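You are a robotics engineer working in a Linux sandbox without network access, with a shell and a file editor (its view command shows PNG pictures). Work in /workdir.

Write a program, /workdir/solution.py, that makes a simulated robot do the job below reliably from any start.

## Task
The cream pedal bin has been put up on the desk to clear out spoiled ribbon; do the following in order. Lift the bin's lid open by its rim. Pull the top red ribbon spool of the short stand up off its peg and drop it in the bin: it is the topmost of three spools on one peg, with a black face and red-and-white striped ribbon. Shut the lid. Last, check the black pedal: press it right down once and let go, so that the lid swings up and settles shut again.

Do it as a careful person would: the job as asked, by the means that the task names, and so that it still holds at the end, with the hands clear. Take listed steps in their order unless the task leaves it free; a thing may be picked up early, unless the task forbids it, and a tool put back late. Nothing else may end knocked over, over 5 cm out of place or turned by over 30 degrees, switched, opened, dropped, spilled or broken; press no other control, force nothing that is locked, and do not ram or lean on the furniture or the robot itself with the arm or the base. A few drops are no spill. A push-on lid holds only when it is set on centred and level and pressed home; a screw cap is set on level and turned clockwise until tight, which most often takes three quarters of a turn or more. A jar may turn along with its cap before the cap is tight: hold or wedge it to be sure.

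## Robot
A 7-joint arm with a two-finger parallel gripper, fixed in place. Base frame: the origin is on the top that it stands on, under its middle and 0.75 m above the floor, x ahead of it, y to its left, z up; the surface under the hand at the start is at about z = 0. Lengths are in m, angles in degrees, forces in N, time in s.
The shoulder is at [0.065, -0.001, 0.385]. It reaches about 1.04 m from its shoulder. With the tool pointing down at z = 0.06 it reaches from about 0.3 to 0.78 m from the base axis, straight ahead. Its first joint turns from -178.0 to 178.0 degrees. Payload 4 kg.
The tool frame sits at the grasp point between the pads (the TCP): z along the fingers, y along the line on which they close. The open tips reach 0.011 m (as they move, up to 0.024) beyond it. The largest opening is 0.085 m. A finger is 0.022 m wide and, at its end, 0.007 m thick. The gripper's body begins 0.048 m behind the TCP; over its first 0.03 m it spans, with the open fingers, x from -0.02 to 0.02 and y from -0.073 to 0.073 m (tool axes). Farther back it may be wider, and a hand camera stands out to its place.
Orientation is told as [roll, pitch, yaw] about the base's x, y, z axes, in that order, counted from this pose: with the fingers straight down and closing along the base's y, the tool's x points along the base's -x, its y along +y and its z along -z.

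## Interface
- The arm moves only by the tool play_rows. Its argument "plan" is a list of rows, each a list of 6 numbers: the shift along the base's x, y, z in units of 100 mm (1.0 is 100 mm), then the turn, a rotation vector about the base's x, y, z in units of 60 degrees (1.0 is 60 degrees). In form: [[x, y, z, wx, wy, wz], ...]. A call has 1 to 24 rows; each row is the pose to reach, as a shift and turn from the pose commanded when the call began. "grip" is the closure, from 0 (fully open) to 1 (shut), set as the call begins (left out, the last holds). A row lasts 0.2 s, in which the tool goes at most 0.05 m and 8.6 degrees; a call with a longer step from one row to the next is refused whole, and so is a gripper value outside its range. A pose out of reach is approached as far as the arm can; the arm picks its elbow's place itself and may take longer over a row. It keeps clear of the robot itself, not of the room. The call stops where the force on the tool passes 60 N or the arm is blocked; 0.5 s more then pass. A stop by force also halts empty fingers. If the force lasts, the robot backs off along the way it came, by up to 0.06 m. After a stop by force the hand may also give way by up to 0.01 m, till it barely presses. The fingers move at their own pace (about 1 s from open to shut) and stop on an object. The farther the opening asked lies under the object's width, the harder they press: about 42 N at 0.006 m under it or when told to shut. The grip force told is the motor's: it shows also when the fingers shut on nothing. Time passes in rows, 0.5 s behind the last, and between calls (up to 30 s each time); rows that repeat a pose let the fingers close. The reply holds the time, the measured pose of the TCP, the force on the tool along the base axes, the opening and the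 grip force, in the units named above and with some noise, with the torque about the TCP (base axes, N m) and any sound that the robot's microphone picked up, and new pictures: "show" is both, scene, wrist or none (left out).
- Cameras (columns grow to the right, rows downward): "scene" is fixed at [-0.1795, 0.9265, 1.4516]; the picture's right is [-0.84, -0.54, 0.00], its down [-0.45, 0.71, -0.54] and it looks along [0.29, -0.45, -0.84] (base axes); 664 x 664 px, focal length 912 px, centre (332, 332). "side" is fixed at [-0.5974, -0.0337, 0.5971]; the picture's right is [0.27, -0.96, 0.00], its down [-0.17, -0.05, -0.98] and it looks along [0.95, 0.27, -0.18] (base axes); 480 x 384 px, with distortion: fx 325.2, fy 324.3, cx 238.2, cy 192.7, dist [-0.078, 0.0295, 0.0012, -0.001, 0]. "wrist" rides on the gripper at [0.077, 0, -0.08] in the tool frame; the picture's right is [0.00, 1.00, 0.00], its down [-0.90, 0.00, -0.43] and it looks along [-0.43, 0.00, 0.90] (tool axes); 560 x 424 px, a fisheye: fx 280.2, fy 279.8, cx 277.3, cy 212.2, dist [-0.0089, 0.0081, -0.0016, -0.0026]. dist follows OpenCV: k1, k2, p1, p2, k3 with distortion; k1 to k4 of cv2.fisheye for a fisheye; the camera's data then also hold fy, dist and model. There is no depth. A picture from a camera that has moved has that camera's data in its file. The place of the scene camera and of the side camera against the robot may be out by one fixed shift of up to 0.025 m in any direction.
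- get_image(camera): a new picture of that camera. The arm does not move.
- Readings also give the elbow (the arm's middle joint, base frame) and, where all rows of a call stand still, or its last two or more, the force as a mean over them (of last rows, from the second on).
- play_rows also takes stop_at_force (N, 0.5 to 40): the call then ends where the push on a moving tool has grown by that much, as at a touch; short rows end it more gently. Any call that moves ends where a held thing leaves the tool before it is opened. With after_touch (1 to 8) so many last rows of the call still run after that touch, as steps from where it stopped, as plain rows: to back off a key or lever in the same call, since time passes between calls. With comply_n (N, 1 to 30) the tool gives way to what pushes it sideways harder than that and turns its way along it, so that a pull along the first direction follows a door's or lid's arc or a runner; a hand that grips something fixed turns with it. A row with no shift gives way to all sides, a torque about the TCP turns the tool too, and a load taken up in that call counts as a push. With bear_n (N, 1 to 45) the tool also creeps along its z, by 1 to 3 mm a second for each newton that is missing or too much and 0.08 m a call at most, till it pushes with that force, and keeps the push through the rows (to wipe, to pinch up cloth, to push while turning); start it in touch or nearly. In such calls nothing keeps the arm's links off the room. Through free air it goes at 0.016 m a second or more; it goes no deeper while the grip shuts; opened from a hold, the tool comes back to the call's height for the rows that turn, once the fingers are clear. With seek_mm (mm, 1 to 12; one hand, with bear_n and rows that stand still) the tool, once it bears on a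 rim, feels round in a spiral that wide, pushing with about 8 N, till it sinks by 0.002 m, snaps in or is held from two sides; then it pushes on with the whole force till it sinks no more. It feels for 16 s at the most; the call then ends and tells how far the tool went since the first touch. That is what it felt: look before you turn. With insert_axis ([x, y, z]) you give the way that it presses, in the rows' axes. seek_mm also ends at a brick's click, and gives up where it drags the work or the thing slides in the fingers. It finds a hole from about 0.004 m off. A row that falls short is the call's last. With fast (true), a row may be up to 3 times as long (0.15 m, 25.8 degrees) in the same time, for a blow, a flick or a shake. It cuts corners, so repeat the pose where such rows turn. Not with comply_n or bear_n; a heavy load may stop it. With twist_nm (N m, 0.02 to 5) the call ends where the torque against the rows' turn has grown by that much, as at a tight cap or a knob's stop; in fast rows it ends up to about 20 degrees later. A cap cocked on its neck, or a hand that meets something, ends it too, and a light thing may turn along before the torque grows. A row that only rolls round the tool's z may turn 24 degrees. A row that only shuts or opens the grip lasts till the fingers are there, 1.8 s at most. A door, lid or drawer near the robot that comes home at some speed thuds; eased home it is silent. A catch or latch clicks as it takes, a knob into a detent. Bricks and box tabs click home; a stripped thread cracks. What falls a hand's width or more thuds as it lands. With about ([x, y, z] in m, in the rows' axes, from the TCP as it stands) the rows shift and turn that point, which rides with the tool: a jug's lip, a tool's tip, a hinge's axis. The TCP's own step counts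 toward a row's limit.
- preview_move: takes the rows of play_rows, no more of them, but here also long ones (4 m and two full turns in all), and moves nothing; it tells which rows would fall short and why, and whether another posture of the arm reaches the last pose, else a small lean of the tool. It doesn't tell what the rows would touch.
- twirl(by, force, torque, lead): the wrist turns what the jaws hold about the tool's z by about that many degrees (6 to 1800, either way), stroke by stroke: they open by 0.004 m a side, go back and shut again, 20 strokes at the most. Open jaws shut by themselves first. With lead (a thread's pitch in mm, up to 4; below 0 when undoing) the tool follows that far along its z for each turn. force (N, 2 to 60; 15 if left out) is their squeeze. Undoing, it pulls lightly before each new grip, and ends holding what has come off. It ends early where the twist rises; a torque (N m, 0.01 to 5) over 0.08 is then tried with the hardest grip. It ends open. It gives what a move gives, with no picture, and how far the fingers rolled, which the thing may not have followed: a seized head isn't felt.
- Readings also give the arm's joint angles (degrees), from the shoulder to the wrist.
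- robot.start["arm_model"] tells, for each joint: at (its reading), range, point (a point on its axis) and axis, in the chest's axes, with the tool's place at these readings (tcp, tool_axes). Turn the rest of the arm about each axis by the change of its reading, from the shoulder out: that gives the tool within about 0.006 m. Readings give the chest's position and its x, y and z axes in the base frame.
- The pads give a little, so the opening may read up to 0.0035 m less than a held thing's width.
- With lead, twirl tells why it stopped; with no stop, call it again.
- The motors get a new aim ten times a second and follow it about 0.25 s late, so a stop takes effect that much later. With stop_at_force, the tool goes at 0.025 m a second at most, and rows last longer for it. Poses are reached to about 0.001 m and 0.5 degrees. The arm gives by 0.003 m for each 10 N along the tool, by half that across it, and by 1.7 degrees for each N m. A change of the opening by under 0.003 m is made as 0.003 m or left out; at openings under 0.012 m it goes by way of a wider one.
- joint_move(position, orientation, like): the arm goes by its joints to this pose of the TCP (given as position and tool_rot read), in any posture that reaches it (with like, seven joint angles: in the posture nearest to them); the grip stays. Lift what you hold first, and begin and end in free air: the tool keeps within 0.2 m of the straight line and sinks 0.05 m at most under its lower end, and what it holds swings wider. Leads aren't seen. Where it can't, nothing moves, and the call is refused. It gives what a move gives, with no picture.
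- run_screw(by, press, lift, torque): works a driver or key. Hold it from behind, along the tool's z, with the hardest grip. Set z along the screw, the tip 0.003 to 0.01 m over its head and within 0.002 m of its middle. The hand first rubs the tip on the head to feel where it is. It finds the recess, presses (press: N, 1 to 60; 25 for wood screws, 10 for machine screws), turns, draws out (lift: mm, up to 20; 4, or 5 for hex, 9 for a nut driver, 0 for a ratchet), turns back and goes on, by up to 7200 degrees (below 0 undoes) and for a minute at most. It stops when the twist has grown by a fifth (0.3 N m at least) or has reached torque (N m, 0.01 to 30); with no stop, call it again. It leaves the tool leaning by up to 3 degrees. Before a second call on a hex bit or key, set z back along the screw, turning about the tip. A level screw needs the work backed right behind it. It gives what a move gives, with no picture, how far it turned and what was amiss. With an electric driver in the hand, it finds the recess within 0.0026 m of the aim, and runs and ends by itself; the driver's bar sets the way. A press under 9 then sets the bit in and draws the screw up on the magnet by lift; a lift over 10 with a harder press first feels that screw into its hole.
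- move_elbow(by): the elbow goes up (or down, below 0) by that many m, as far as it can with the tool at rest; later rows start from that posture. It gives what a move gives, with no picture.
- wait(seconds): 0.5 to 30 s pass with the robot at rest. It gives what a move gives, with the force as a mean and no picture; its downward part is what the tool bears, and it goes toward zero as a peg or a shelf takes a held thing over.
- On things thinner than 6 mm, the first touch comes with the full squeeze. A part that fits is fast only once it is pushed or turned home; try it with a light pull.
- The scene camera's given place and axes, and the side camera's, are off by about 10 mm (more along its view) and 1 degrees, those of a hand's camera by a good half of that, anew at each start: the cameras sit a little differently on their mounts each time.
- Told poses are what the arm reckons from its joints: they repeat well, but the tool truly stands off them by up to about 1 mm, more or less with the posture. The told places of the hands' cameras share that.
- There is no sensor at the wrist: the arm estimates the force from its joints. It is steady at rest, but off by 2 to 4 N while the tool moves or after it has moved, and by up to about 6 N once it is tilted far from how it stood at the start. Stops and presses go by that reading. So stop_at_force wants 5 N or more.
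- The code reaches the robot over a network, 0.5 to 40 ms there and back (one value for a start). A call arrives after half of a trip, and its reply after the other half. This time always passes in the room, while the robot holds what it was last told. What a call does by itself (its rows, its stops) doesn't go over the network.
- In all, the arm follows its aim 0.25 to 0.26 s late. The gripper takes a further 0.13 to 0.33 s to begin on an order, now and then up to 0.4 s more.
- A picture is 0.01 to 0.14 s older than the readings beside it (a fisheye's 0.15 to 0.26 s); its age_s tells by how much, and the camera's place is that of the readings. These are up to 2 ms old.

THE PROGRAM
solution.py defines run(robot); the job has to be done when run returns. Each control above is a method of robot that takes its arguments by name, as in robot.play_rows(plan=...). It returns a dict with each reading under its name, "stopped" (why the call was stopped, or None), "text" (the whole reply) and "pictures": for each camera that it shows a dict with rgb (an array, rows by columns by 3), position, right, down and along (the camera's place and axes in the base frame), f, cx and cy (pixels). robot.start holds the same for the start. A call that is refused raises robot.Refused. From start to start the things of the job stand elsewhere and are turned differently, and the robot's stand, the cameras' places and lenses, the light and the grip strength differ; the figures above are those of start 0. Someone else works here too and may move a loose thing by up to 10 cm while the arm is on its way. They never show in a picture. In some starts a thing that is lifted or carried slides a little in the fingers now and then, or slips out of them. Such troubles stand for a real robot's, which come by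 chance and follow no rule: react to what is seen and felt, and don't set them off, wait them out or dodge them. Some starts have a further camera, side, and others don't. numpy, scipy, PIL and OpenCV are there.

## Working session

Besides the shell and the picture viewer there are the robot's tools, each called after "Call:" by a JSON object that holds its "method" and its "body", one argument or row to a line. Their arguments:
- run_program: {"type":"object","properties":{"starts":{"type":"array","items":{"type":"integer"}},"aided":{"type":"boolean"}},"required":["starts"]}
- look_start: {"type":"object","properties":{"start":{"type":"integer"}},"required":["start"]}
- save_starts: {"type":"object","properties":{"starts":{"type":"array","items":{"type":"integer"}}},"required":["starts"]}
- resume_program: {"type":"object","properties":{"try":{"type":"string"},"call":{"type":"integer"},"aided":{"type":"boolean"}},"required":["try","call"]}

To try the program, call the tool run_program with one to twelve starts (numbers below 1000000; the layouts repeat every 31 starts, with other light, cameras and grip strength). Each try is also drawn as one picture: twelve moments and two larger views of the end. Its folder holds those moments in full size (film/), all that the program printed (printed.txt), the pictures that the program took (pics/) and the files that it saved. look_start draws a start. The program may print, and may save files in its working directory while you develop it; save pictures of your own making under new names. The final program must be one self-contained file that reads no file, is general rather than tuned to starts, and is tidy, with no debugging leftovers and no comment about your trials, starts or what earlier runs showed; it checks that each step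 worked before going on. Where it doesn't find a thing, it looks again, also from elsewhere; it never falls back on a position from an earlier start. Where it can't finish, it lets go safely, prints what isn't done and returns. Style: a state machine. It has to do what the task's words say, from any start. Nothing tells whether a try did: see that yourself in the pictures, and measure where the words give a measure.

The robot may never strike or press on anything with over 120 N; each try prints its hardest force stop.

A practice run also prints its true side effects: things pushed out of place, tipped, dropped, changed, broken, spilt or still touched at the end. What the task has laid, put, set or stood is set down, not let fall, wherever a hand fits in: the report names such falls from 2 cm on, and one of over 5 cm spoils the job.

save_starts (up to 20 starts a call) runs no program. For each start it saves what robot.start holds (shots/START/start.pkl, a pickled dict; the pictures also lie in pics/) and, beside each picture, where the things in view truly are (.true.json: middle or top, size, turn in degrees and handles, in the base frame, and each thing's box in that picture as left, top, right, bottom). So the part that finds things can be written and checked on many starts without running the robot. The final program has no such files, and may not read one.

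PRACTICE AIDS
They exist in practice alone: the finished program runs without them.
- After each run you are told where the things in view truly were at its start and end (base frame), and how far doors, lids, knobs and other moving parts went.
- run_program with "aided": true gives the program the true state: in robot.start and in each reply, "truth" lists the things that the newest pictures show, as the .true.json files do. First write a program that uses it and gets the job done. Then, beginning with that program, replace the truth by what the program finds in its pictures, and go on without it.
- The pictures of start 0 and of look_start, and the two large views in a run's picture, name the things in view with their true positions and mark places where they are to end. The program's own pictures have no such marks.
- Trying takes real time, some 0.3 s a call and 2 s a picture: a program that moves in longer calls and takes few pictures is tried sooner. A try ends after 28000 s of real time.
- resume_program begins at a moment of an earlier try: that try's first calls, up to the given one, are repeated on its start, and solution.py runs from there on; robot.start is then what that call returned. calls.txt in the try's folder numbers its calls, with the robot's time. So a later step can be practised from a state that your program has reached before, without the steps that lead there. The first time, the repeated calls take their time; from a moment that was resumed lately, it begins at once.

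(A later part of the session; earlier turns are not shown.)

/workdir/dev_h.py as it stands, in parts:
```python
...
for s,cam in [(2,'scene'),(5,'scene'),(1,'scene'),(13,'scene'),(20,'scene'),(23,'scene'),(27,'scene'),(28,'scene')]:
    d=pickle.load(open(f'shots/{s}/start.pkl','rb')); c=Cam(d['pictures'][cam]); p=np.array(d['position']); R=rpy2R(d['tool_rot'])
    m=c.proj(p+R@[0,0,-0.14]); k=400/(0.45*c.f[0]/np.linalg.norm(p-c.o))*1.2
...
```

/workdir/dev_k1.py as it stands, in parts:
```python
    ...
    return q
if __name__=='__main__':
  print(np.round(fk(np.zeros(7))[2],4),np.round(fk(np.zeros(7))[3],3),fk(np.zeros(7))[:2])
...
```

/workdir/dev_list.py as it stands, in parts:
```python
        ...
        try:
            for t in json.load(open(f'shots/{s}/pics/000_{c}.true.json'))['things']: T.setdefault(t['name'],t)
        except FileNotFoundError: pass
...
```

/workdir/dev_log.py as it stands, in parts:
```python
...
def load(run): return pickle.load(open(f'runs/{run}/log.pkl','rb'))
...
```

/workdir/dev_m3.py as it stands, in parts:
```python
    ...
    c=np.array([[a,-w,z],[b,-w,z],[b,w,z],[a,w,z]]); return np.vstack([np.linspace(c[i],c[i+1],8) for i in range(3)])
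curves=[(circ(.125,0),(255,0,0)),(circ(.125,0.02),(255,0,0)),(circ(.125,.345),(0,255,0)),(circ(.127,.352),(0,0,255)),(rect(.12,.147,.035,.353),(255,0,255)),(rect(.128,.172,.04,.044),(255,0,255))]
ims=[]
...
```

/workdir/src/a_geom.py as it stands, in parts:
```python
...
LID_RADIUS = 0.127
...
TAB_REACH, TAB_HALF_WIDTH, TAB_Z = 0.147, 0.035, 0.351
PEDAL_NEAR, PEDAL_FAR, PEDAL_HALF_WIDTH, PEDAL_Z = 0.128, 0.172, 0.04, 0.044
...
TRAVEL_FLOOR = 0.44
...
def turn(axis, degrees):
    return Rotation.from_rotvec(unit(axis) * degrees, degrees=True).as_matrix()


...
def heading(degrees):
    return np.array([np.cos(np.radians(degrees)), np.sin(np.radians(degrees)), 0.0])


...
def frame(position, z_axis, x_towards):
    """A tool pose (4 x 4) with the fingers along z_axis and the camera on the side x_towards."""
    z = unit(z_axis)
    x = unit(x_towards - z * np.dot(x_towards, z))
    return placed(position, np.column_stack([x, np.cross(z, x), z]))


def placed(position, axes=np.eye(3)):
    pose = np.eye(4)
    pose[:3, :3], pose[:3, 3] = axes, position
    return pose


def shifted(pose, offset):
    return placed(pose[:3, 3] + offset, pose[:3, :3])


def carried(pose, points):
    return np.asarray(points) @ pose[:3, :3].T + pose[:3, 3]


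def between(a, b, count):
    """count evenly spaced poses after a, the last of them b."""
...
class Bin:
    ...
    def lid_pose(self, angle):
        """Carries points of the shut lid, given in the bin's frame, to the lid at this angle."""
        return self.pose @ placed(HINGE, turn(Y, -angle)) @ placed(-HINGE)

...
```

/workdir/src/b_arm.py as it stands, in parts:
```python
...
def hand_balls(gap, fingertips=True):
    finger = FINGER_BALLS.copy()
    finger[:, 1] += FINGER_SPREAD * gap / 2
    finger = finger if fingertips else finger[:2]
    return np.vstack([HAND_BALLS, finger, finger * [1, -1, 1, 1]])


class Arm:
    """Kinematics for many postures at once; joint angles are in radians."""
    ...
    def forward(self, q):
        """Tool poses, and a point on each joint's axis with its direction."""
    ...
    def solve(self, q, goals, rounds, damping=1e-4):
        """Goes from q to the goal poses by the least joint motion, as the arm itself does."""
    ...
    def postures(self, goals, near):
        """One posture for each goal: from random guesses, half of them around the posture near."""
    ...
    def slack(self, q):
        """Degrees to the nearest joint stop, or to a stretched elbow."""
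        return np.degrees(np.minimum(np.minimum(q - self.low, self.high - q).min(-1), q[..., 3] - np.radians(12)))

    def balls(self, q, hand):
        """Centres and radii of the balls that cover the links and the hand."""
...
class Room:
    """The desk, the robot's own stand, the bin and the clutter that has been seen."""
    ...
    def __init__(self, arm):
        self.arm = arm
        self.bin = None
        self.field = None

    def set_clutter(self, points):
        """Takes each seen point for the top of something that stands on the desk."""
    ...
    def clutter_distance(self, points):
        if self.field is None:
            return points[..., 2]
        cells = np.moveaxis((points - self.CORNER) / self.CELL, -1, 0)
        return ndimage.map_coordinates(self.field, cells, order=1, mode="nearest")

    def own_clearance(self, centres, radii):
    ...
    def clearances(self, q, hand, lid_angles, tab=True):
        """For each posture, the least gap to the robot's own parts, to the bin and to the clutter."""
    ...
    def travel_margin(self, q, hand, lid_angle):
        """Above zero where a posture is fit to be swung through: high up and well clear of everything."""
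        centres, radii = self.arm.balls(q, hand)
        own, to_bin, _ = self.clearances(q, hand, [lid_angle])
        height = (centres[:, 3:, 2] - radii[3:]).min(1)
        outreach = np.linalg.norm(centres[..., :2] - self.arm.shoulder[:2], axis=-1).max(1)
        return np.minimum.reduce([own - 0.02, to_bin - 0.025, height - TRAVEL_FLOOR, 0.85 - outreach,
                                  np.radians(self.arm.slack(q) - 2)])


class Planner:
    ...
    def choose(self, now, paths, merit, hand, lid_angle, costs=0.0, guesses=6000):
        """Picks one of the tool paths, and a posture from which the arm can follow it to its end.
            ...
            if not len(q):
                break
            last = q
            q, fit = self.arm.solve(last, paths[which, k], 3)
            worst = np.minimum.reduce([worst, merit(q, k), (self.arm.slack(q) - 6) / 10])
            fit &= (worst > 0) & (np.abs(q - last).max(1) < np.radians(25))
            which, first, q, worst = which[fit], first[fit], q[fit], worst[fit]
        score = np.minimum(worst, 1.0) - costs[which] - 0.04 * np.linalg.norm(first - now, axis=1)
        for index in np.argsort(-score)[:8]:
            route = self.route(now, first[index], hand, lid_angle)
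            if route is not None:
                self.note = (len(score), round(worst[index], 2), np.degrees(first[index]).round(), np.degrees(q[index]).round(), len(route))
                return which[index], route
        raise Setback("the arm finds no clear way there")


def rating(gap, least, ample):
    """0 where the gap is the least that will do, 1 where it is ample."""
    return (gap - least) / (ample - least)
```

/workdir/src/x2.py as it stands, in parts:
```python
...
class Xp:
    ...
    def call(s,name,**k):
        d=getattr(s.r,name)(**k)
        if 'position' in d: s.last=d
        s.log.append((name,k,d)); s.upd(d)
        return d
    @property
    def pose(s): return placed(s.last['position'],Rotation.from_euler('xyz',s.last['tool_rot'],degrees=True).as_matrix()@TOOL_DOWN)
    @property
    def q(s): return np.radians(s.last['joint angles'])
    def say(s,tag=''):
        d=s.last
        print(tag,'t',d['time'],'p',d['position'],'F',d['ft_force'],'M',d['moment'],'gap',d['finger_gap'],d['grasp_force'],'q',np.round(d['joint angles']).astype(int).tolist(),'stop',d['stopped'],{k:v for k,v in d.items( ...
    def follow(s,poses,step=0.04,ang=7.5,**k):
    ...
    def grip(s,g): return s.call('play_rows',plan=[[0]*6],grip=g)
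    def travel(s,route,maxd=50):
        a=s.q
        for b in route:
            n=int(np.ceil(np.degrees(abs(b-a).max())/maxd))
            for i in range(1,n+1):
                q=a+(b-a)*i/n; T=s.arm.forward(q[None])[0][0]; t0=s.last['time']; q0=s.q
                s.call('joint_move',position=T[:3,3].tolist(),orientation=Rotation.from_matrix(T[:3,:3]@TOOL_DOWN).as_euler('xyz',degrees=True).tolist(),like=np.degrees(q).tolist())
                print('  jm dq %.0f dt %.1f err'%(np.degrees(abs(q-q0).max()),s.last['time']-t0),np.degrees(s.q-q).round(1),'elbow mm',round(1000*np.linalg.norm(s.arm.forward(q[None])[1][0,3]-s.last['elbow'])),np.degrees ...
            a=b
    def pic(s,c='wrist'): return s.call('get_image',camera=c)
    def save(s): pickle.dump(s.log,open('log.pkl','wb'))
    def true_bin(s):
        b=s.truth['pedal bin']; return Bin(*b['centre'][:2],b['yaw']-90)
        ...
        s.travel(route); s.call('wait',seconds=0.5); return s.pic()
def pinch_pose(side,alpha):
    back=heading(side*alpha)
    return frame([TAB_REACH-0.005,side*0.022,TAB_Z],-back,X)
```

View /workdir/dev/s.png

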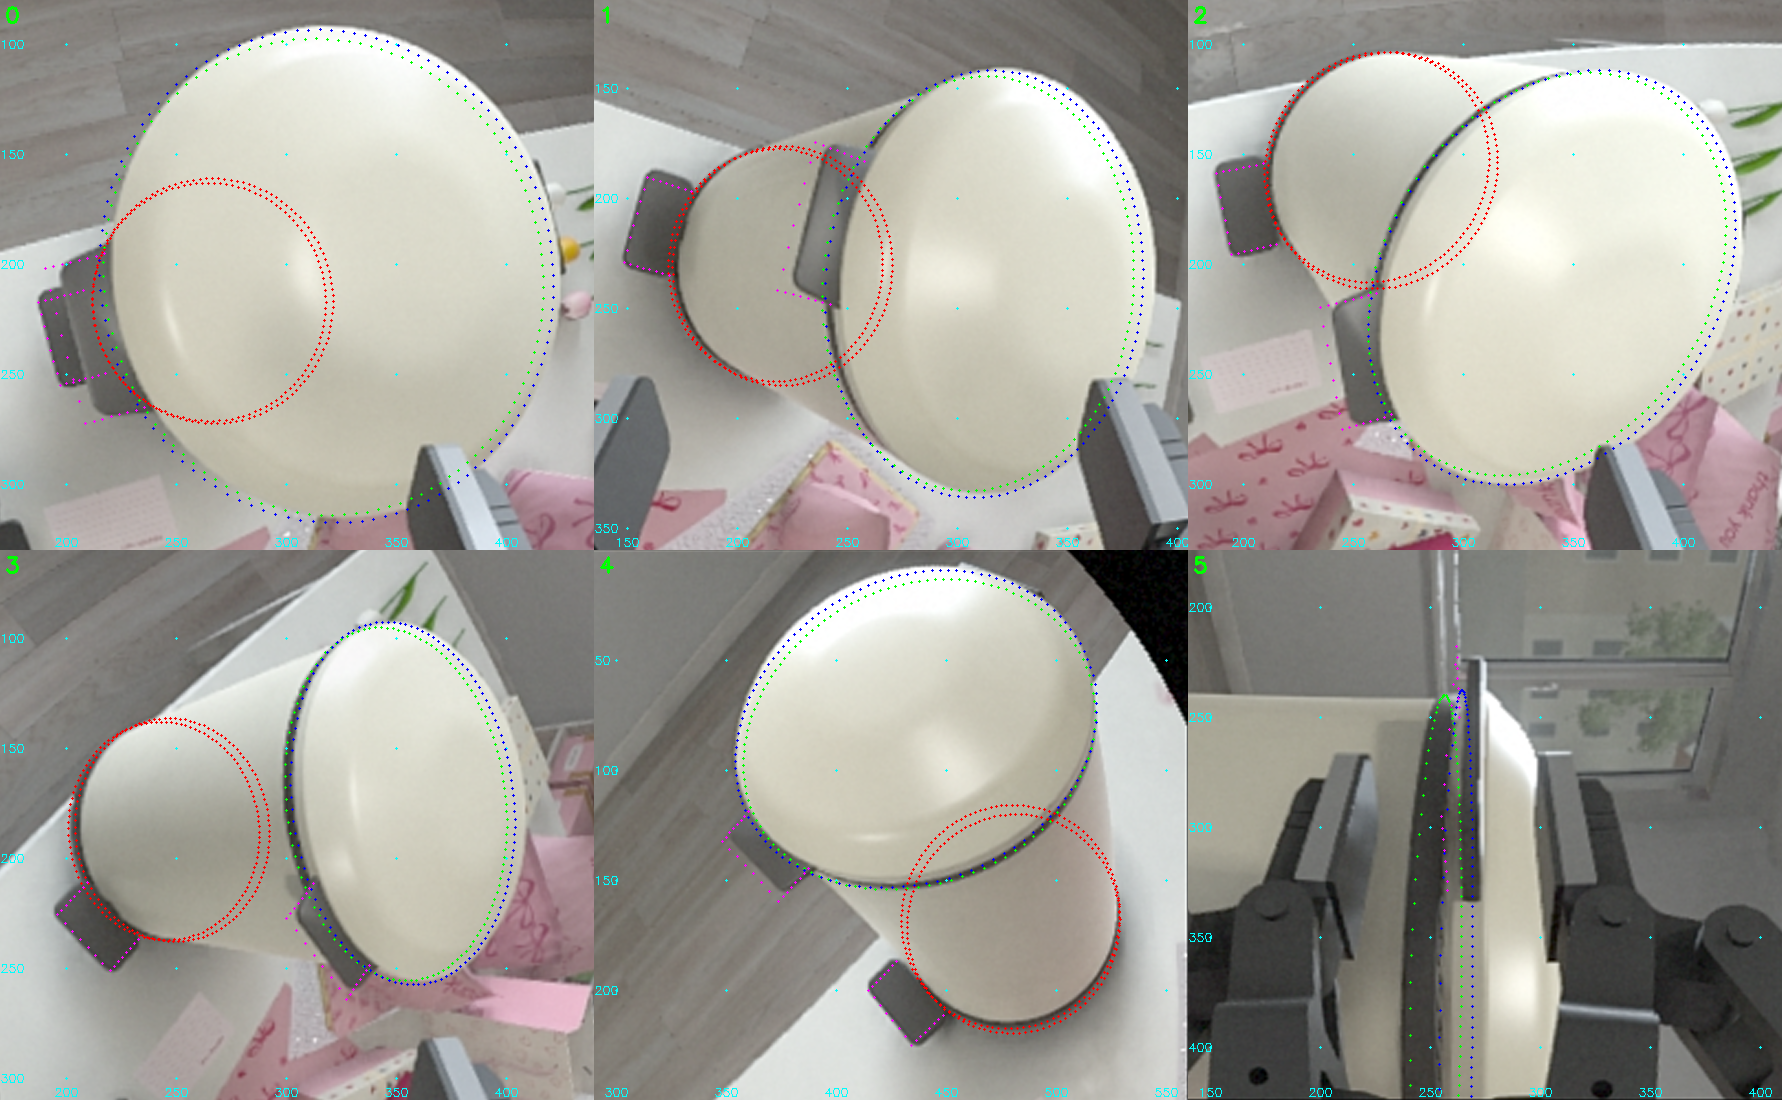

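```bash
cd /workdir; sed -i "s|^x,_=calib(C\[:8\]).*|x=np.load('dev/fix0.npy')|; s/rect(.12,.147,.035,.353)/rect(.12,.144,.035,.353)/; s/rect(.128,.172,.04,.044)/rect(.128,.174,.042,.044)/" dev_m3.py; python3 dev_m3.py
```

```text
(array([-0.06050813,  0.17233752,  0.08763487]), [3.0, 4.0, 2.6, 2.8, 2.1, 2.7])
(array([-0.04306945,  0.18165158,  0.76011869]), [24.3, 24.3, 52.1])
```

View /workdir/dev/s.png

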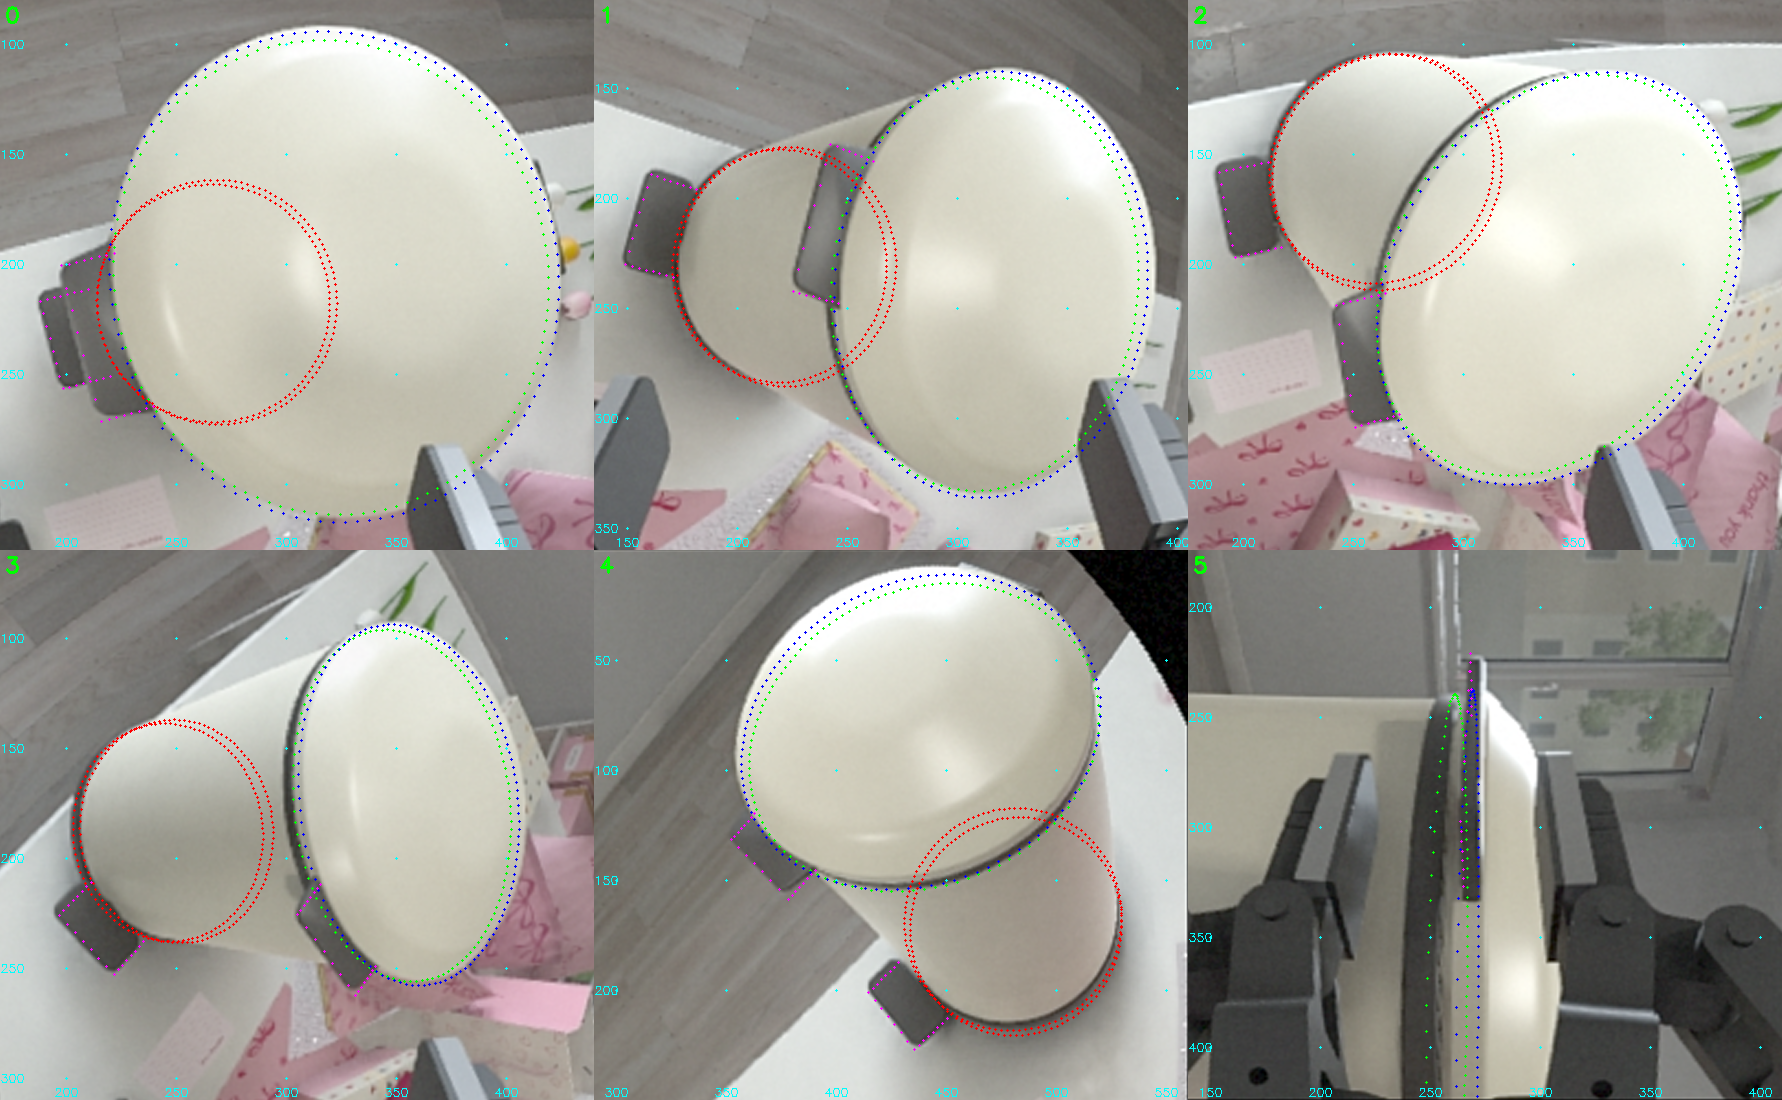

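```bash
cd /workdir; sed -i 's/^TAB_REACH, TAB_HALF_WIDTH, TAB_Z = .*/TAB_REACH, TAB_HALF_WIDTH, TAB_Z = 0.143, 0.033, 0.3525/; s/^MAST_XY = .*/MAST_XY = np.array([-0.06, 0.172])/; s/^PEDAL_NEAR.*/PEDAL_NEAR, PEDAL_FAR, PEDAL_HALF_WIDTH, PEDAL_Z = 0.128, 0.174, 0.042, 0.044/' src/a_geom.py
python3 - <<'E'
s=open('/workdir/src/b_arm.py').read()
s=s.replace("""        outreach = np.linalg.norm(centres[..., :2] - self.arm.shoulder[:2], axis=-1).max(1)
        return np.minimum.reduce([own - 0.02, to_bin - 0.025, height - TRAVEL_FLOOR, 0.85 - outreach,
""","""        beyond = (centres @ heading(self.limit) + radii).max(1)
        return np.minimum.reduce([own - 0.02, to_bin - 0.025, height - TRAVEL_FLOOR, 0.5 - beyond,
""").replace("self.field = None\n","self.field = None\n        self.limit = -45\n")
open('/workdir/src/b_arm.py','w').write(s)
s=open('/workdir/src/x2.py').read()
s=s.replace("                print('  jm","                if np.linalg.norm(s.arm.forward(q[None])[1][0,3]-s.last['elbow'])>0.02 or s.last['stopped']: print('  jm")
s=s[:s.index('def pinch_pose')]+'''
def pinch_pose(side,alpha):
    return frame([LID_RADIUS+0.004,side*0.003,TAB_Z],-heading(side*alpha),X)@placed([0.011,0,-0.024])
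def desk_cloud(sp,yaw):
    def wall(a,b,n=40): return np.linspace(a,b,n)
    def slab(c,z):
        c=np.array(c); u=np.linspace(0,1,45); 
        return np.array([[*(c[0]+(c[1]-c[0])*a+(c[2]-c[0])*b),z] for a in u for b in u])
    P=np.vstack([slab([[0.035,-0.017],[0.33,0.0],[0.047,-0.149]],0.275),slab([[-0.085,0.097],[0.183,0.078],[-0.068,0.29]],0.18),
      slab([[0.085,0.021],[-0.06,0.15],[0.23,0.19]],0.088),slab([[0.30,0.0],[0.40,0.0],[0.29,0.24]],0.27),slab([[0.275,0.494],[0.34,0.5],[0.32,0.2]],0.14),
      slab([[0.42,0.1],[0.7,0.1],[0.42,0.45]],0.18),slab([[-0.09,-0.095],[-0.04,-0.095],[-0.09,0.045]],0.03),slab([[-0.45,0.05],[-0.13,0.08],[-0.45,0.22]],0.08),
      slab([[0.02,-0.11],[0.10,-0.01],[0.05,-0.13]],0.42),wall([0.02,-0.1,0.42],[-0.47,-0.15,0.42],80),slab([[-0.6,-0.28],[0.6,-0.28],[-0.6,-0.5]],0.59)])
    return P@turn(Z,yaw).T+[sp[0],sp[1],0]
'''
open('/workdir/src/x2.py','w').write(s)
E
cat > src/x4.py <<'E'
def run(robot):
    x=Xp(robot)
    def lid(): x.pic('scene'); print('   lid',x.truth['pedal bin lid']['now'],'pedal',x.truth.get('pedal',{}).get('now'),'bin',x.truth['pedal bin']['centre'],x.truth['pedal bin']['yaw'],'t',x.last['time'])
    try:
        B=x.room.bin=x.true_bin()
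        sp=np.array(x.truth['ribbon spool']['centre']); dy=x.truth['ribbon spool']['yaw']+180; x.room.limit=dy-90
        x.room.set_clutter(desk_cloud(sp,dy))
        opts=[(s,a) for s in (1,-1) for a in (55,65,75,85)]
        ang=list(np.linspace(0,92,13))
        def path(s,a):
            T=pinch_pose(s,a); pre=B.pose@T@placed([0.02,0,-0.07]); top=shifted(pre,0.19*Z)
            return [top]+between(top,pre,4)+between(pre,B.pose@T,2)+[B.lid_pose(t)@T for t in ang[1:]]+[B.lid_pose(92)@T@placed([0.03,0,-0.07])]
        lids=[0]*7+ang[1:]+[92]
        def merit(q,k):
            o,b,c=x.room.clearances(q,hand_balls(0.03,False),[lids[k]],False)
            return np.minimum.reduce([rating(o,0.015,0.05),rating(b,0.002,0.015),rating(c,0.01,0.05)])
        i,route=x.pl.choose(x.q,[path(*o) for o in opts],merit,hand_balls(0.03),0); print(opts[i],x.pl.note)
        x.grip(0.6); x.travel(route); P=path(*opts[i]); T=pinch_pose(*opts[i])
        x.follow(P[:5]); x.say('pre'); x.follow(P[5:7],0.01,stop_at_force=8); x.say('in'); x.pic()
        x.grip(1.0); x.say('pinched'); x.pic(); lid()
        for a0,a1 in [(0,10),(10,45),(45,80),(80,92)]:
            x.follow([B.lid_pose(t)@T for t in np.linspace(a0,a1,1+int((a1-a0)/3))[1:]]); x.say('arc %d'%a1); lid()
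        x.pic(); x.grip(0.6); x.say('let go'); lid(); x.follow(P[-1:],0.02); x.say('back'); lid(); x.pic(); x.lid=94; q_open=x.q
        # spool
        def spath(tilt,az):
            d=heading(dy+az); z=np.sin(np.radians(tilt))*d-np.cos(np.radians(tilt))*Z
            G=frame(np.r_[sp[:2],0.077],z,-d)@placed([0,0,-0.004]); up=shifted(G,0.075*Z); out=shifted(up,-0.06*d+0.05*Z); top=shifted(out,0.3*Z)
            return [top]+between(top,out,6)+between(out,up,2)+between(up,G,2)
        so=[(t,0) for t in (35,40,45)]
        def merit(q,k):
            o,b,c=x.room.clearances(q,hand_balls(0.085),[94])
            return np.minimum.reduce([rating(o,0.015,0.05),rating(b,0.02,0.05),rating(c,-0.005,0.02)])
        j,route=x.pl.choose(x.q,[spath(*o) for o in so],merit,hand_balls(0.085),94); print(so[j],x.pl.note)
        x.travel(route); x.grip(0); S=spath(*so[j]); x.follow(S[:7]); x.pic(); x.follow(S[7:9],0.02); x.pic(); x.say('above')
        x.follow(S[9:],0.01,stop_at_force=8); x.say('down'); x.pic(); x.grip(1); x.say('held'); x.pic()
        x.follow([S[8]],0.008); x.say('lifted'); x.pic(); print(x.truth['ribbon spool'])
        x.follow(S[7::-1]); x.say('up'); x.pic()
        def dpath(tilt,az):
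            d=heading(az); z=np.sin(np.radians(tilt))*d-np.cos(np.radians(tilt))*Z
            G=frame(carried(B.pose,[0.01,0,0.35]),z,-d); top=shifted(G,0.13*Z)
            return [top]+between(top,G,3)
        do=[(t,a) for t in (10,25,40) for a in range(0,360,20)]
        def merit(q,k):
            o,b,c=x.room.clearances(q,hand_balls(0.085),[94])
            return np.minimum.reduce([rating(o,0.015,0.05),rating(b,0.01,0.04)])
        j,route=x.pl.choose(x.q,[dpath(*o) for o in do],merit,hand_balls(0.085),94); print(do[j],x.pl.note)
        x.travel(route); x.say('carried'); x.pic(); D=dpath(*do[j]); x.follow(D); x.grip(0); x.say('dropped'); print(x.last['text']); x.pic(); x.follow(D[:1]); x.pic(); lid(); print(x.truth['ribbon spool'])
        def path2(s,a): return path(s,a)[::-1]
        def merit(q,k):
            o,b,c=x.room.clearances(q,hand_balls(0.03,False),[lids[::-1][k]],False)
            return np.minimum.reduce([rating(o,0.015,0.05),rating(b,0.002,0.015),rating(c,0.01,0.05)])
        i,route=x.pl.choose(x.q,[path2(*o) for o in opts],merit,hand_balls(0.03),94); print(opts[i],x.pl.note)
        x.grip(0.6); x.travel(route); P=path(*opts[i]); T=pinch_pose(*opts[i]); x.pic()
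        x.follow([B.lid_pose(94)@T],0.01,stop_at_force=8); x.grip(1); x.say('pinched'); x.pic()
        for a0,a1 in [(94,80),(80,45),(45,10),(10,1)]:
            x.follow([B.lid_pose(t)@T for t in np.linspace(a0,a1,1+int((a0-a1)/3))[1:]]); x.say('arc %d'%a1); lid()
        x.grip(0.6); x.say('let go'); x.follow(P[4::-1]); lid(); x.lid=0
        def ppath(tilt,az,roll):
            back=np.sin(np.radians(tilt))*heading(az)+np.cos(np.radians(tilt))*Z
            G=B.pose@frame([0.158,0,PEDAL_Z+0.002],-back,heading(roll))@placed([0,0,-0.024])
            near=shifted(G,0.04*Z); top=near@placed([0,0,-(0.48-near[2,3])/back[2]])
            return [top]+between(top,near,10)+[G,shifted(G,-0.028*Z)]
        po=[(t,a,r) for t in (15,22,30,38) for a in range(-80,81,20) for r in (-40,0,40)]
        def merit(q,k):
            o,b,c=x.room.clearances(q,hand_balls(0.0,k<9),[0] if k<11 else range(0,95,10))
            return np.minimum.reduce([rating(o,0.015,0.05),rating(b,0.003,0.025),rating(c,0.01,0.04)])
        j,route=x.pl.choose(x.q,[ppath(*o) for o in po],merit,hand_balls(0.0),0,[o[0]*0.005 for o in po]); print(po[j],x.pl.note)
        x.grip(1); x.travel(route); Q=ppath(*po[j]); x.follow(Q[:11]); x.say('over pedal'); x.pic()
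        x.follow([shifted(Q[11],0.004*Z)],0.01); x.say('near')
        for n in range(14):
            x.follow([shifted(Q[11],(0.001-0.003*n)*Z)]); x.say('press %d'%n); lid()
            if x.last['ft_force'][2]>40 or x.last['stopped']: break
        x.pic(); x.follow([Q[10]],0.02); x.say('released')
        for n in range(6): lid(); x.call('wait',seconds=0.5); print(x.last['text'][-60:])
        x.follow(Q[10::-1]); lid()
    finally: x.save()
E
cat src/a_geom.py src/b_arm.py src/x2.py src/x4.py > solution.py
```

```text
(no output)
```

Call:
{"method": "run_program", "body": {
  "starts": [0],
  "aided": true
}}

```text
start 0: the program crashed; ended at 35 s after 26 calls; force stops 0; side effects: none; picture: runs/006_start0/film.png
truly, at the start (base frame, m): pedal bin lid middle [0.202, 0.581, 0.363], turned to -0.0 degrees (shut 0.0, open 94.0); ribbon spool middle [0.57, -0.07, 0.071], turned -135.0 degrees; pedal bin middle [0.203, 0.582, 0.173], turned -46.0 degrees; pedal middle [0.095, 0.478, 0.039], turned to -0.0 degrees (shut 0.0, open 6.0); cradle jaw middle [0.654, -0.02, 0.397], slid to -0.0 (shut 0.0, open 0.022); bow sticker middle [0.347, 0.078, 0.176], turned -135.0 degrees; yellow backing card middle [0.42, 0.062, 0.176], turned -135.0 degrees; sticker pouch middle [0.44, 0.073, 0.176], turned -135.0 degrees; phone cradle middle [0.663, -0.084, 0.395], turned to 17.0 degrees (shut -90.0, open 90.0); thank-you card middle [0.532, 0.154, 0.177], turned -135.0 degrees; care card middle [0.528, 0.16, 0.176], turned -135.0 degrees; gift note card middle [0.535, 0.16, 0.176], turned -135.0 degrees; tissue-wrapped parcel middle [0.478, 0.107, 0.134], turned -140.0 degrees; red gift box middle [0.481, 0.103, 0.131], turned -140.0 degrees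; phone holder boom middle [0.48, -0.352, 0.399], turned to 0.0 degrees (shut 0.0, open 75.0); rope handle middle [0.689, 0.037, 0.222], turned to -0.0 degrees (shut 0.0, open 178.0)
truly, at the end (base frame, m): pedal bin lid middle [0.309, 0.685, 0.474], turned to 94.0 degrees (shut 0.0, open 94.0); ribbon spool middle [0.57, -0.07, 0.071], turned -135.0 degrees; pedal bin middle [0.203, 0.582, 0.173], turned -46.0 degrees; pedal middle [0.095, 0.478, 0.039], turned to -0.0 degrees (shut 0.0, open 6.0)
truly, parts that move: pedal bin lid turns from 0 (shut) to 94 (open) degrees: -0 at the start, -0 to 94 on the way, 94 at the end; pedal turns from 0 (shut) to 6 (open) degrees: -0 at the start, -0 to -0 on the way, -0 at the end; cradle jaw slides from 0 (shut) to 22 (open) mm: -0 at the start, -0 to -0 on the way, -0 at the end; phone cradle turns from -90 (shut) to 90 (open) degrees: 17 at the start, 17 to 17 on the way, 17 at the end; phone holder boom turns from 0 (shut) to 75 (open) degrees: 0 at the start, 0 to 0 on the way, 0 at the end; rope handle turns from 0 (shut) to 178 (open) degrees: -0 at the start, -0 to -0 on the way, -0 at the end; ribbon handle turns from 0 (shut) to 178 (open) degrees: -0 at the start, -0 to -0 on the way, -0 at the end
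(1, 85) (24, np.float64(0.73), array([ 27.,  17.,  -3., 124.,  98., -96.,  51.]), array([  36.,   55.,   -4.,   25.,   97.,  -97., -101.]), 2)
pre t 18.8 p [0.1461, 0.396, 0.352] F [0.1, 1.0, 0.3] M [-0.25, -0.33, 0.33] gap 0.034 0.1 q [28, 48, 0, 130, 100, -90, 89] stop None {}
in t 22.3 p [0.1171, 0.4636, 0.3527] F [-0.5, -0.7, 0.3] M [-0.36, -0.28, 0.1] gap 0.034 0.0 q [38, 48, -5, 127, 89, -86, 85] stop None {}
pinched t 23.8 p [0.1169, 0.4636, 0.3546] F [0.6, -0.3, 5.2] M [-0.43, -0.18, 0.1] gap 0.0047 39.7 q [37, 48, -5, 127, 89, -86, 85] stop None {}
   lid -0.0 pedal -0.0 bin [0.203, 0.582, 0.173] -46.0 t 23.8
arc 10 t 24.9 p [0.1198, 0.4664, 0.3979] F [-3.4, 0.6, 0.9] M [-0.33, -0.32, 0.41] gap 0.0051 40.2 q [37, 40, -6, 126, 89, -84, 66] stop None {}
   lid 9.2 pedal -0.0 bin [0.203, 0.582, 0.173] -46.0 t 24.9
arc 45 t 27.6 p [0.175, 0.5193, 0.5441] F [-4.3, -1.4, 2.7] M [-0.24, -0.01, 0.16] gap 0.0047 39.9 q [37, 26, -6, 104, 93, -84, -6] stop None {}
   lid 44.8 pedal -0.0 bin [0.203, 0.582, 0.173] -46.0 t 27.6
arc 80 t 30.4 p [0.2799, 0.6212, 0.617] F [-4.2, 0.8, 4.2] M [-0.32, -0.29, 0.11] gap 0.0047 39.8 q [41, 41, -3, 59, 97, -89, -70] stop None {}
   lid 80.2 pedal -0.0 bin [0.203, 0.582, 0.173] -46.0 t 30.4
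arc 92 t 31.7 p [0.3203, 0.66, 0.6195] F [-3.6, 0.6, 5.8] M [-0.42, -0.24, 0.13] gap 0.0051 40.4 q [42, 52, -2, 37, 97, -91, -93] stop None {}
   lid 92.1 pedal -0.0 bin [0.203, 0.582, 0.173] -46.0 t 31.7
let go t 33.6 p [0.3205, 0.6603, 0.6194] F [-0.6, -1.6, 1.0] M [-0.2, -0.37, 0.05] gap 0.034 0.0 q [42, 52, -2, 37, 97, -91, -93] stop None {}
   lid 94.0 pedal -0.0 bin [0.203, 0.582, 0.173] -46.0 t 33.6
back t 35.0 p [0.3716, 0.6117, 0.6508] F [-0.7, -0.8, 0.3] M [-0.21, -0.17, 0.06] gap 0.034 0.1 q [36, 55, -2, 26, 96, -98, -100] stop None {}
   lid 94.0 pedal -0.0 bin [0.203, 0.582, 0.173] -46.0 t 35.0
Traceback (most recent call last):
  File "solution.py", line 449, in run
    j,route=x.pl.choose(x.q,[spath(*o) for o in so],merit,hand_balls(0.085),94); print(so[j],x.pl.note)
            ~~~~~~~~~~~^^^^^^^^^^^^^^^^^^^^^^^^^^^^^^^^^^^^^^^^^^^^^^^^^^^^^^^^
  File "solution.py", line 348, in choose
    raise Setback("the arm finds no clear way there")
<run_path>.Setback: the arm finds no clear way there
```

```bash
cd /workdir; cat $(ls -d runs/* | tail -1)/printed.txt | cut -c1-210
```

```text
(1, 85) (24, np.float64(0.73), array([ 27.,  17.,  -3., 124.,  98., -96.,  51.]), array([  36.,   55.,   -4.,   25.,   97.,  -97., -101.]), 2)
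pre t 18.8 p [0.1461, 0.396, 0.352] F [0.1, 1.0, 0.3] M [-0.25, -0.33, 0.33] gap 0.034 0.1 q [28, 48, 0, 130, 100, -90, 89] stop None {}
in t 22.3 p [0.1171, 0.4636, 0.3527] F [-0.5, -0.7, 0.3] M [-0.36, -0.28, 0.1] gap 0.034 0.0 q [38, 48, -5, 127, 89, -86, 85] stop None {}
pinched t 23.8 p [0.1169, 0.4636, 0.3546] F [0.6, -0.3, 5.2] M [-0.43, -0.18, 0.1] gap 0.0047 39.7 q [37, 48, -5, 127, 89, -86, 85] stop None {}
   lid -0.0 pedal -0.0 bin [0.203, 0.582, 0.173] -46.0 t 23.8
arc 10 t 24.9 p [0.1198, 0.4664, 0.3979] F [-3.4, 0.6, 0.9] M [-0.33, -0.32, 0.41] gap 0.0051 40.2 q [37, 40, -6, 126, 89, -84, 66] stop None {}
   lid 9.2 pedal -0.0 bin [0.203, 0.582, 0.173] -46.0 t 24.9
arc 45 t 27.6 p [0.175, 0.5193, 0.5441] F [-4.3, -1.4, 2.7] M [-0.24, -0.01, 0.16] gap 0.0047 39.9 q [37, 26, -6, 104, 93, -84, -6] stop None {}
   lid 44.8 pedal -0.0 bin [0.203, 0.582, 0.173] -46.0 t 27.6
arc 80 t 30.4 p [0.2799, 0.6212, 0.617] F [-4.2, 0.8, 4.2] M [-0.32, -0.29, 0.11] gap 0.0047 39.8 q [41, 41, -3, 59, 97, -89, -70] stop None {}
   lid 80.2 pedal -0.0 bin [0.203, 0.582, 0.173] -46.0 t 30.4
arc 92 t 31.7 p [0.3203, 0.66, 0.6195] F [-3.6, 0.6, 5.8] M [-0.42, -0.24, 0.13] gap 0.0051 40.4 q [42, 52, -2, 37, 97, -91, -93] stop None {}
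   lid 92.1 pedal -0.0 bin [0.203, 0.582, 0.173] -46.0 t 31.7
let go t 33.6 p [0.3205, 0.6603, 0.6194] F [-0.6, -1.6, 1.0] M [-0.2, -0.37, 0.05] gap 0.034 0.0 q [42, 52, -2, 37, 97, -91, -93] stop None {}
   lid 94.0 pedal -0.0 bin [0.203, 0.582, 0.173] -46.0 t 33.6
back t 35.0 p [0.3716, 0.6117, 0.6508] F [-0.7, -0.8, 0.3] M [-0.21, -0.17, 0.06] gap 0.034 0.1 q [36, 55, -2, 26, 96, -98, -100] stop None {}
   lid 94.0 pedal -0.0 bin [0.203, 0.582, 0.173] -46.0 t 35.0
Traceback (most recent call last):
  File "solution.py", line 449, in run
    j,route=x.pl.choose(x.q,[spath(*o) for o in so],merit,hand_balls(0.085),94); print(so[j],x.pl.note)
            ~~~~~~~~~~~^^^^^^^^^^^^^^^^^^^^^^^^^^^^^^^^^^^^^^^^^^^^^^^^^^^^^^^^
  File "solution.py", line 348, in choose
    raise Setback("the arm finds no clear way there")
<run_path>.Setback: the arm finds no clear way there
```

```bash
cd /workdir; cat > dev_p1.py <<'E'
exec(open('src/a_geom.py').read()+open('src/b_arm.py').read()+open('src/x2.py').read())
d=pickle.load(open('shots/0/start.pkl','rb')); arm=Arm(d); room=Room(arm); sp=np.array([0.57,-0.07,0]); dy=45; room.limit=-45
room.set_clutter(desk_cloud(sp,dy))
def spath(tilt,az):
    d=heading(dy+az); z=np.sin(np.radians(tilt))*d-np.cos(np.radians(tilt))*Z
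    G=frame(np.r_[sp[:2],0.077],z,-d)@placed([0,0,-0.004]); up=shifted(G,0.075*Z); out=shifted(up,-0.06*d+0.05*Z); top=shifted(out,0.3*Z)
    return [top]+between(top,out,6)+between(out,up,2)+between(up,G,2)
S=spath(40,0)
q,ok=arm.postures(np.array([S[0]]*200),np.radians(d['joint angles'])); q=q[ok]; print(len(q), room.travel_margin(q,hand_balls(.085),0).max())
for T in S:
    q,ok=arm.solve(q,T,3); c,r=arm.balls(q,hand_balls(.085)); g=room.clutter_distance(c)-r; i=g.min(1).argmax()
    print(ok.sum(),(arm.slack(q)>6).sum(),g[i].min().round(3),g[i].argmin(),room.own_clearance(c,r).max().round(3))
E
python3 dev_p1.py
```

```text
138 -0.030298339958826914
138 131 0.092 27 0.239
138 131 0.055 26 0.243
138 131 0.035 25 0.246
138 130 0.032 25 0.251
138 128 0.032 25 0.255
138 130 0.032 25 0.263
138 130 0.032 25 0.27
138 130 0.025 22 0.281
138 126 0.018 22 0.284
138 126 0.014 20 0.287
138 128 0.014 20 0.289
```

```bash
cd /workdir; sed -i 's/0.033, 0.3525/0.033, 0.354/' src/a_geom.py; sed -i 's/top=shifted(out,0.3\*Z)/top=shifted(out,0.34*Z)/; s/top=shifted(G,0.13\*Z)/top=shifted(G,0.15*Z)/; s/(0.48-near\[2,3\])/(0.5-near[2,3])/' src/x4.py; cat src/a_geom.py src/b_arm.py src/x2.py src/x4.py > solution.py
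```

```text
(no output)
```

Call:
{"method": "run_program", "body": {
  "starts": [0],
  "aided": true
}}

```text
start 0: the program crashed; ended at 36 s after 26 calls; force stops 0; side effects: none; picture: runs/007_start0/film.png
truly, at the start (base frame, m): pedal bin lid middle [0.202, 0.581, 0.363], turned to -0.0 degrees (shut 0.0, open 94.0); ribbon spool middle [0.57, -0.07, 0.071], turned -135.0 degrees; pedal bin middle [0.203, 0.582, 0.173], turned -46.0 degrees; pedal middle [0.095, 0.478, 0.039], turned to -0.0 degrees (shut 0.0, open 6.0); cradle jaw middle [0.654, -0.02, 0.397], slid to -0.0 (shut 0.0, open 0.022); bow sticker middle [0.347, 0.078, 0.176], turned -135.0 degrees; yellow backing card middle [0.42, 0.062, 0.176], turned -135.0 degrees; sticker pouch middle [0.44, 0.073, 0.176], turned -135.0 degrees; phone cradle middle [0.663, -0.084, 0.395], turned to 17.0 degrees (shut -90.0, open 90.0); thank-you card middle [0.532, 0.154, 0.177], turned -135.0 degrees; care card middle [0.528, 0.16, 0.176], turned -135.0 degrees; gift note card middle [0.535, 0.16, 0.176], turned -135.0 degrees; tissue-wrapped parcel middle [0.478, 0.107, 0.134], turned -140.0 degrees; red gift box middle [0.481, 0.103, 0.131], turned -140.0 degrees; phone holder boom middle [0.48, -0.352, 0.399], turned to 0.0 degrees (shut 0.0, open 75.0); rope handle middle [0.689, 0.037, 0.222], turned to -0.0 degrees (shut 0.0, open 178.0)
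truly, at the end (base frame, m): pedal bin lid middle [0.309, 0.685, 0.474], turned to 94.0 degrees (shut 0.0, open 94.0); ribbon spool middle [0.57, -0.07, 0.071], turned -135.0 degrees; pedal bin middle [0.203, 0.582, 0.173], turned -46.0 degrees; pedal middle [0.095, 0.478, 0.039], turned to -0.0 degrees (shut 0.0, open 6.0)
truly, parts that move: pedal bin lid turns from 0 (shut) to 94 (open) degrees: -0 at the start, -0 to 94 on the way, 94 at the end; pedal turns from 0 (shut) to 6 (open) degrees: -0 at the start, -0 to -0 on the way, -0 at the end; cradle jaw slides from 0 (shut) to 22 (open) mm: -0 at the start, -0 to -0 on the way, -0 at the end; phone cradle turns from -90 (shut) to 90 (open) degrees: 17 at the start, 17 to 17 on the way, 17 at the end; phone holder boom turns from 0 (shut) to 75 (open) degrees: 0 at the start, 0 to 0 on the way, 0 at the end; rope handle turns from 0 (shut) to 178 (open) degrees: -0 at the start, -0 to -0 on the way, -0 at the end; ribbon handle turns from 0 (shut) to 178 (open) degrees: -0 at the start, -0 to -0 on the way, -0 at the end
(1, 85) (24, np.float64(0.63), array([ 27.,  17.,  -2., 124.,  98., -96.,  51.]), array([  36.,   55.,   -4.,   24.,   97.,  -97., -102.]), 2)
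pre t 18.8 p [0.1463, 0.3967, 0.3536] F [0.0, 0.9, 0.4] M [-0.28, -0.36, 0.3] gap 0.034 0.1 q [28, 48, -1, 130, 100, -90, 88] stop None {}
in t 22.2 p [0.1174, 0.4634, 0.3538] F [-0.2, -1.1, -0.3] M [-0.26, -0.26, 0.08] gap 0.034 0.0 q [37, 48, -6, 127, 89, -85, 85] stop None {}
pinched t 23.8 p [0.1173, 0.4635, 0.3548] F [0.2, -0.7, 1.4] M [-0.26, -0.1, 0.19] gap 0.0047 39.7 q [37, 48, -6, 127, 89, -86, 85] stop None {}
   lid -0.0 pedal -0.0 bin [0.203, 0.582, 0.173] -46.0 t 23.8
arc 10 t 24.9 p [0.1205, 0.4665, 0.3998] F [-1.6, 1.4, -0.4] M [-0.47, -0.31, 0.4] gap 0.0047 40.2 q [37, 40, -6, 127, 89, -85, 66] stop None {}
   lid 9.6 pedal -0.0 bin [0.203, 0.582, 0.173] -46.0 t 24.9
arc 45 t 27.6 p [0.1762, 0.52, 0.5453] F [-3.2, -1.9, 2.3] M [-0.32, -0.04, 0.33] gap 0.0051 39.9 q [38, 26, -6, 103, 93, -84, -6] stop None {}
   lid 45.2 pedal -0.0 bin [0.203, 0.582, 0.173] -46.0 t 27.6
arc 80 t 30.5 p [0.2819, 0.6226, 0.6171] F [-3.3, 0.4, 2.3] M [-0.42, -0.09, 0.17] gap 0.0051 39.8 q [41, 42, -4, 59, 97, -88, -70] stop None {}
   lid 80.7 pedal -0.0 bin [0.203, 0.582, 0.173] -46.0 t 30.5
arc 92 t 31.9 p [0.321, 0.6602, 0.6194] F [-1.9, 1.0, 4.9] M [-0.48, -0.11, 0.47] gap 0.0051 40.4 q [42, 52, -3, 36, 97, -91, -93] stop None {}
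   lid 92.3 pedal -0.0 bin [0.203, 0.582, 0.173] -46.0 t 31.9
let go t 34.2 p [0.3209, 0.6602, 0.6194] F [0.1, 0.0, 0.3] M [-0.18, -0.28, 0.21] gap 0.034 0.0 q [42, 52, -3, 36, 97, -91, -93] stop None {}
   lid 94.0 pedal -0.0 bin [0.203, 0.582, 0.173] -46.0 t 34.2
back t 35.5 p [0.3712, 0.6143, 0.6507] F [-1.8, 0.3, 0.8] M [-0.21, -0.16, 0.09] gap 0.034 0.1 q [36, 56, -3, 24, 96, -98, -101] stop None {}
   lid 94.0 pedal -0.0 bin [0.203, 0.582, 0.173] -46.0 t 35.5
Traceback (most recent call last):
  File "solution.py", line 449, in run
    j,route=x.pl.choose(x.q,[spath(*o) for o in so],merit,hand_balls(0.085),94); print(so[j],x.pl.note)
            ~~~~~~~~~~~^^^^^^^^^^^^^^^^^^^^^^^^^^^^^^^^^^^^^^^^^^^^^^^^^^^^^^^^
  File "solution.py", line 348, in choose
    raise Setback("the arm finds no clear way there")
<run_path>.Setback: the arm finds no clear way there
```

```bash
cd /workdir; cat $(ls -d runs/* | tail -1)/printed.txt | tail -n +17 | sed 's/ M \[[^]]*\]//; s/ q \[[^]]*\]//; s/stop None {}//; s/bin \[0.203, 0.582, 0.173\] -46.0//' | cut -c1-170
```

```text
   lid 94.0 pedal -0.0  t 35.5
Traceback (most recent call last):
  File "solution.py", line 449, in run
    j,route=x.pl.choose(x.q,[spath(*o) for o in so],merit,hand_balls(0.085),94); print(so[j],x.pl.note)
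            ~~~~~~~~~~~^^^^^^^^^^^^^^^^^^^^^^^^^^^^^^^^^^^^^^^^^^^^^^^^^^^^^^^^
  File "solution.py", line 348, in choose
    raise Setback("the arm finds no clear way there")
<run_path>.Setback: the arm finds no clear way there
```

```bash
cd /workdir; cat > dev_fake.py <<'E'
import pickle,json,sys,numpy as np,runpy
from scipy.spatial.transform import Rotation
def truth_of(s):
    T={}
    for c in ['scene','wrist','side']:
        try:
            for t in json.load(open(f'shots/{s}/pics/000_{c}.true.json'))['things']: T.setdefault(t['name'],t)
        except FileNotFoundError: pass
    return T
class Fake:
    class Refused(Exception): pass
    def __init__(s,n,G):
        s.G=G; s.start=pickle.load(open(f'shots/{n}/start.pkl','rb')); s.start['truth']=list(truth_of(n).values()); s.arm=G['Arm'](s.start); s.q=np.radians(s.start['joint angles']); s.t=0; s.gap=0.085; s.trace=[]
    def rep(s):
        T,P,_=s.arm.forward(s.q[None]); T=T[0]
        return {'stopped':None,'text':'','time':round(s.t,1),'position':T[:3,3].round(4).tolist(),'tool_rot':Rotation.from_matrix(T[:3,:3]@np.diag([-1,1,-1])).as_euler('xyz',degrees=True).tolist(),'ft_force':[0,0,0],'moment':[0,0,0],'finger_gap':s.gap,'grasp_force':0,'joint angles':np.degrees(s.q).tolist(),'elbow':P[0,3].tolist(),'pictures':{}}
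    def play_rows(s,plan,grip=None,**k):
        T0=s.arm.forward(s.q[None])[0][0]
        for r in plan:
            T=s.G['placed'](T0[:3,3]+np.array(r[:3])*0.1,Rotation.from_rotvec(np.array(r[3:])*60,degrees=True).as_matrix()@T0[:3,:3]); s.q=s.arm.solve(s.q[None],T,4)[0][0]; s.t+=0.2; s.trace.append(s.q)
        if grip is not None: s.gap=0.085*(1-grip)
        s.t+=0.5; return s.rep()
    def joint_move(s,position,orientation,like): s.trace+=list(np.linspace(s.q,np.radians(like),8)); s.q=np.radians(like); s.t+=2.5; return s.rep()
    def wait(s,seconds): return s.rep()
    def get_image(s,camera): return {'pictures':{}}
if __name__=='__main__':
    G=runpy.run_path('solution.py')
    for n in sys.argv[1:]:
        print('=====',n)
        try: G['run'](Fake(int(n),G))
        except G['Setback'] as e: print('FAIL',e)
E
sed -i 's/^        for index in np.argsort(-score)\[:8\]:/        self.left = len(score)\n&/; s/raise Setback("the arm finds no clear way there")/raise Setback("the arm finds no clear way there %d" % self.left)/' src/b_arm.py; cat src/a_geom.py src/b_arm.py src/x2.py src/x4.py > solution.py; time python3 dev_fake.py 0 1 2 4 5 | grep -E '^(\(|FAIL|===)' | sed 's/array//g; s/np.float64//; s/  */ /g'
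```

```text
===== 0
(1, 85) (24, (0.63), ([ 27., 17., -2., 124., 98., -96., 51.]), ([ 36., 55., -4., 24., 97., -97., -102.]), 2)
FAIL the arm finds no clear way there 0
===== 1
(1, 85) (47, (0.62), ([ 89., 47., -46., 84., 122., 97., -26.]), ([ -4., 24., -107., 116., 117., 63., -109.]), 2)
FAIL the arm finds no clear way there 0
===== 2
(-1, 85) (49, (0.96), ([ 34., 66., -18., 28., -74., 97., 3.]), ([ 10., 11., -25., 102., -78., 95., 115.]), 3)
FAIL the arm finds no clear way there 0
===== 4
FAIL the arm finds no clear way there 0
===== 5
FAIL the arm finds no clear way there 0
real	0m8.321s
user	0m8.081s
sys	0m0.371s
```

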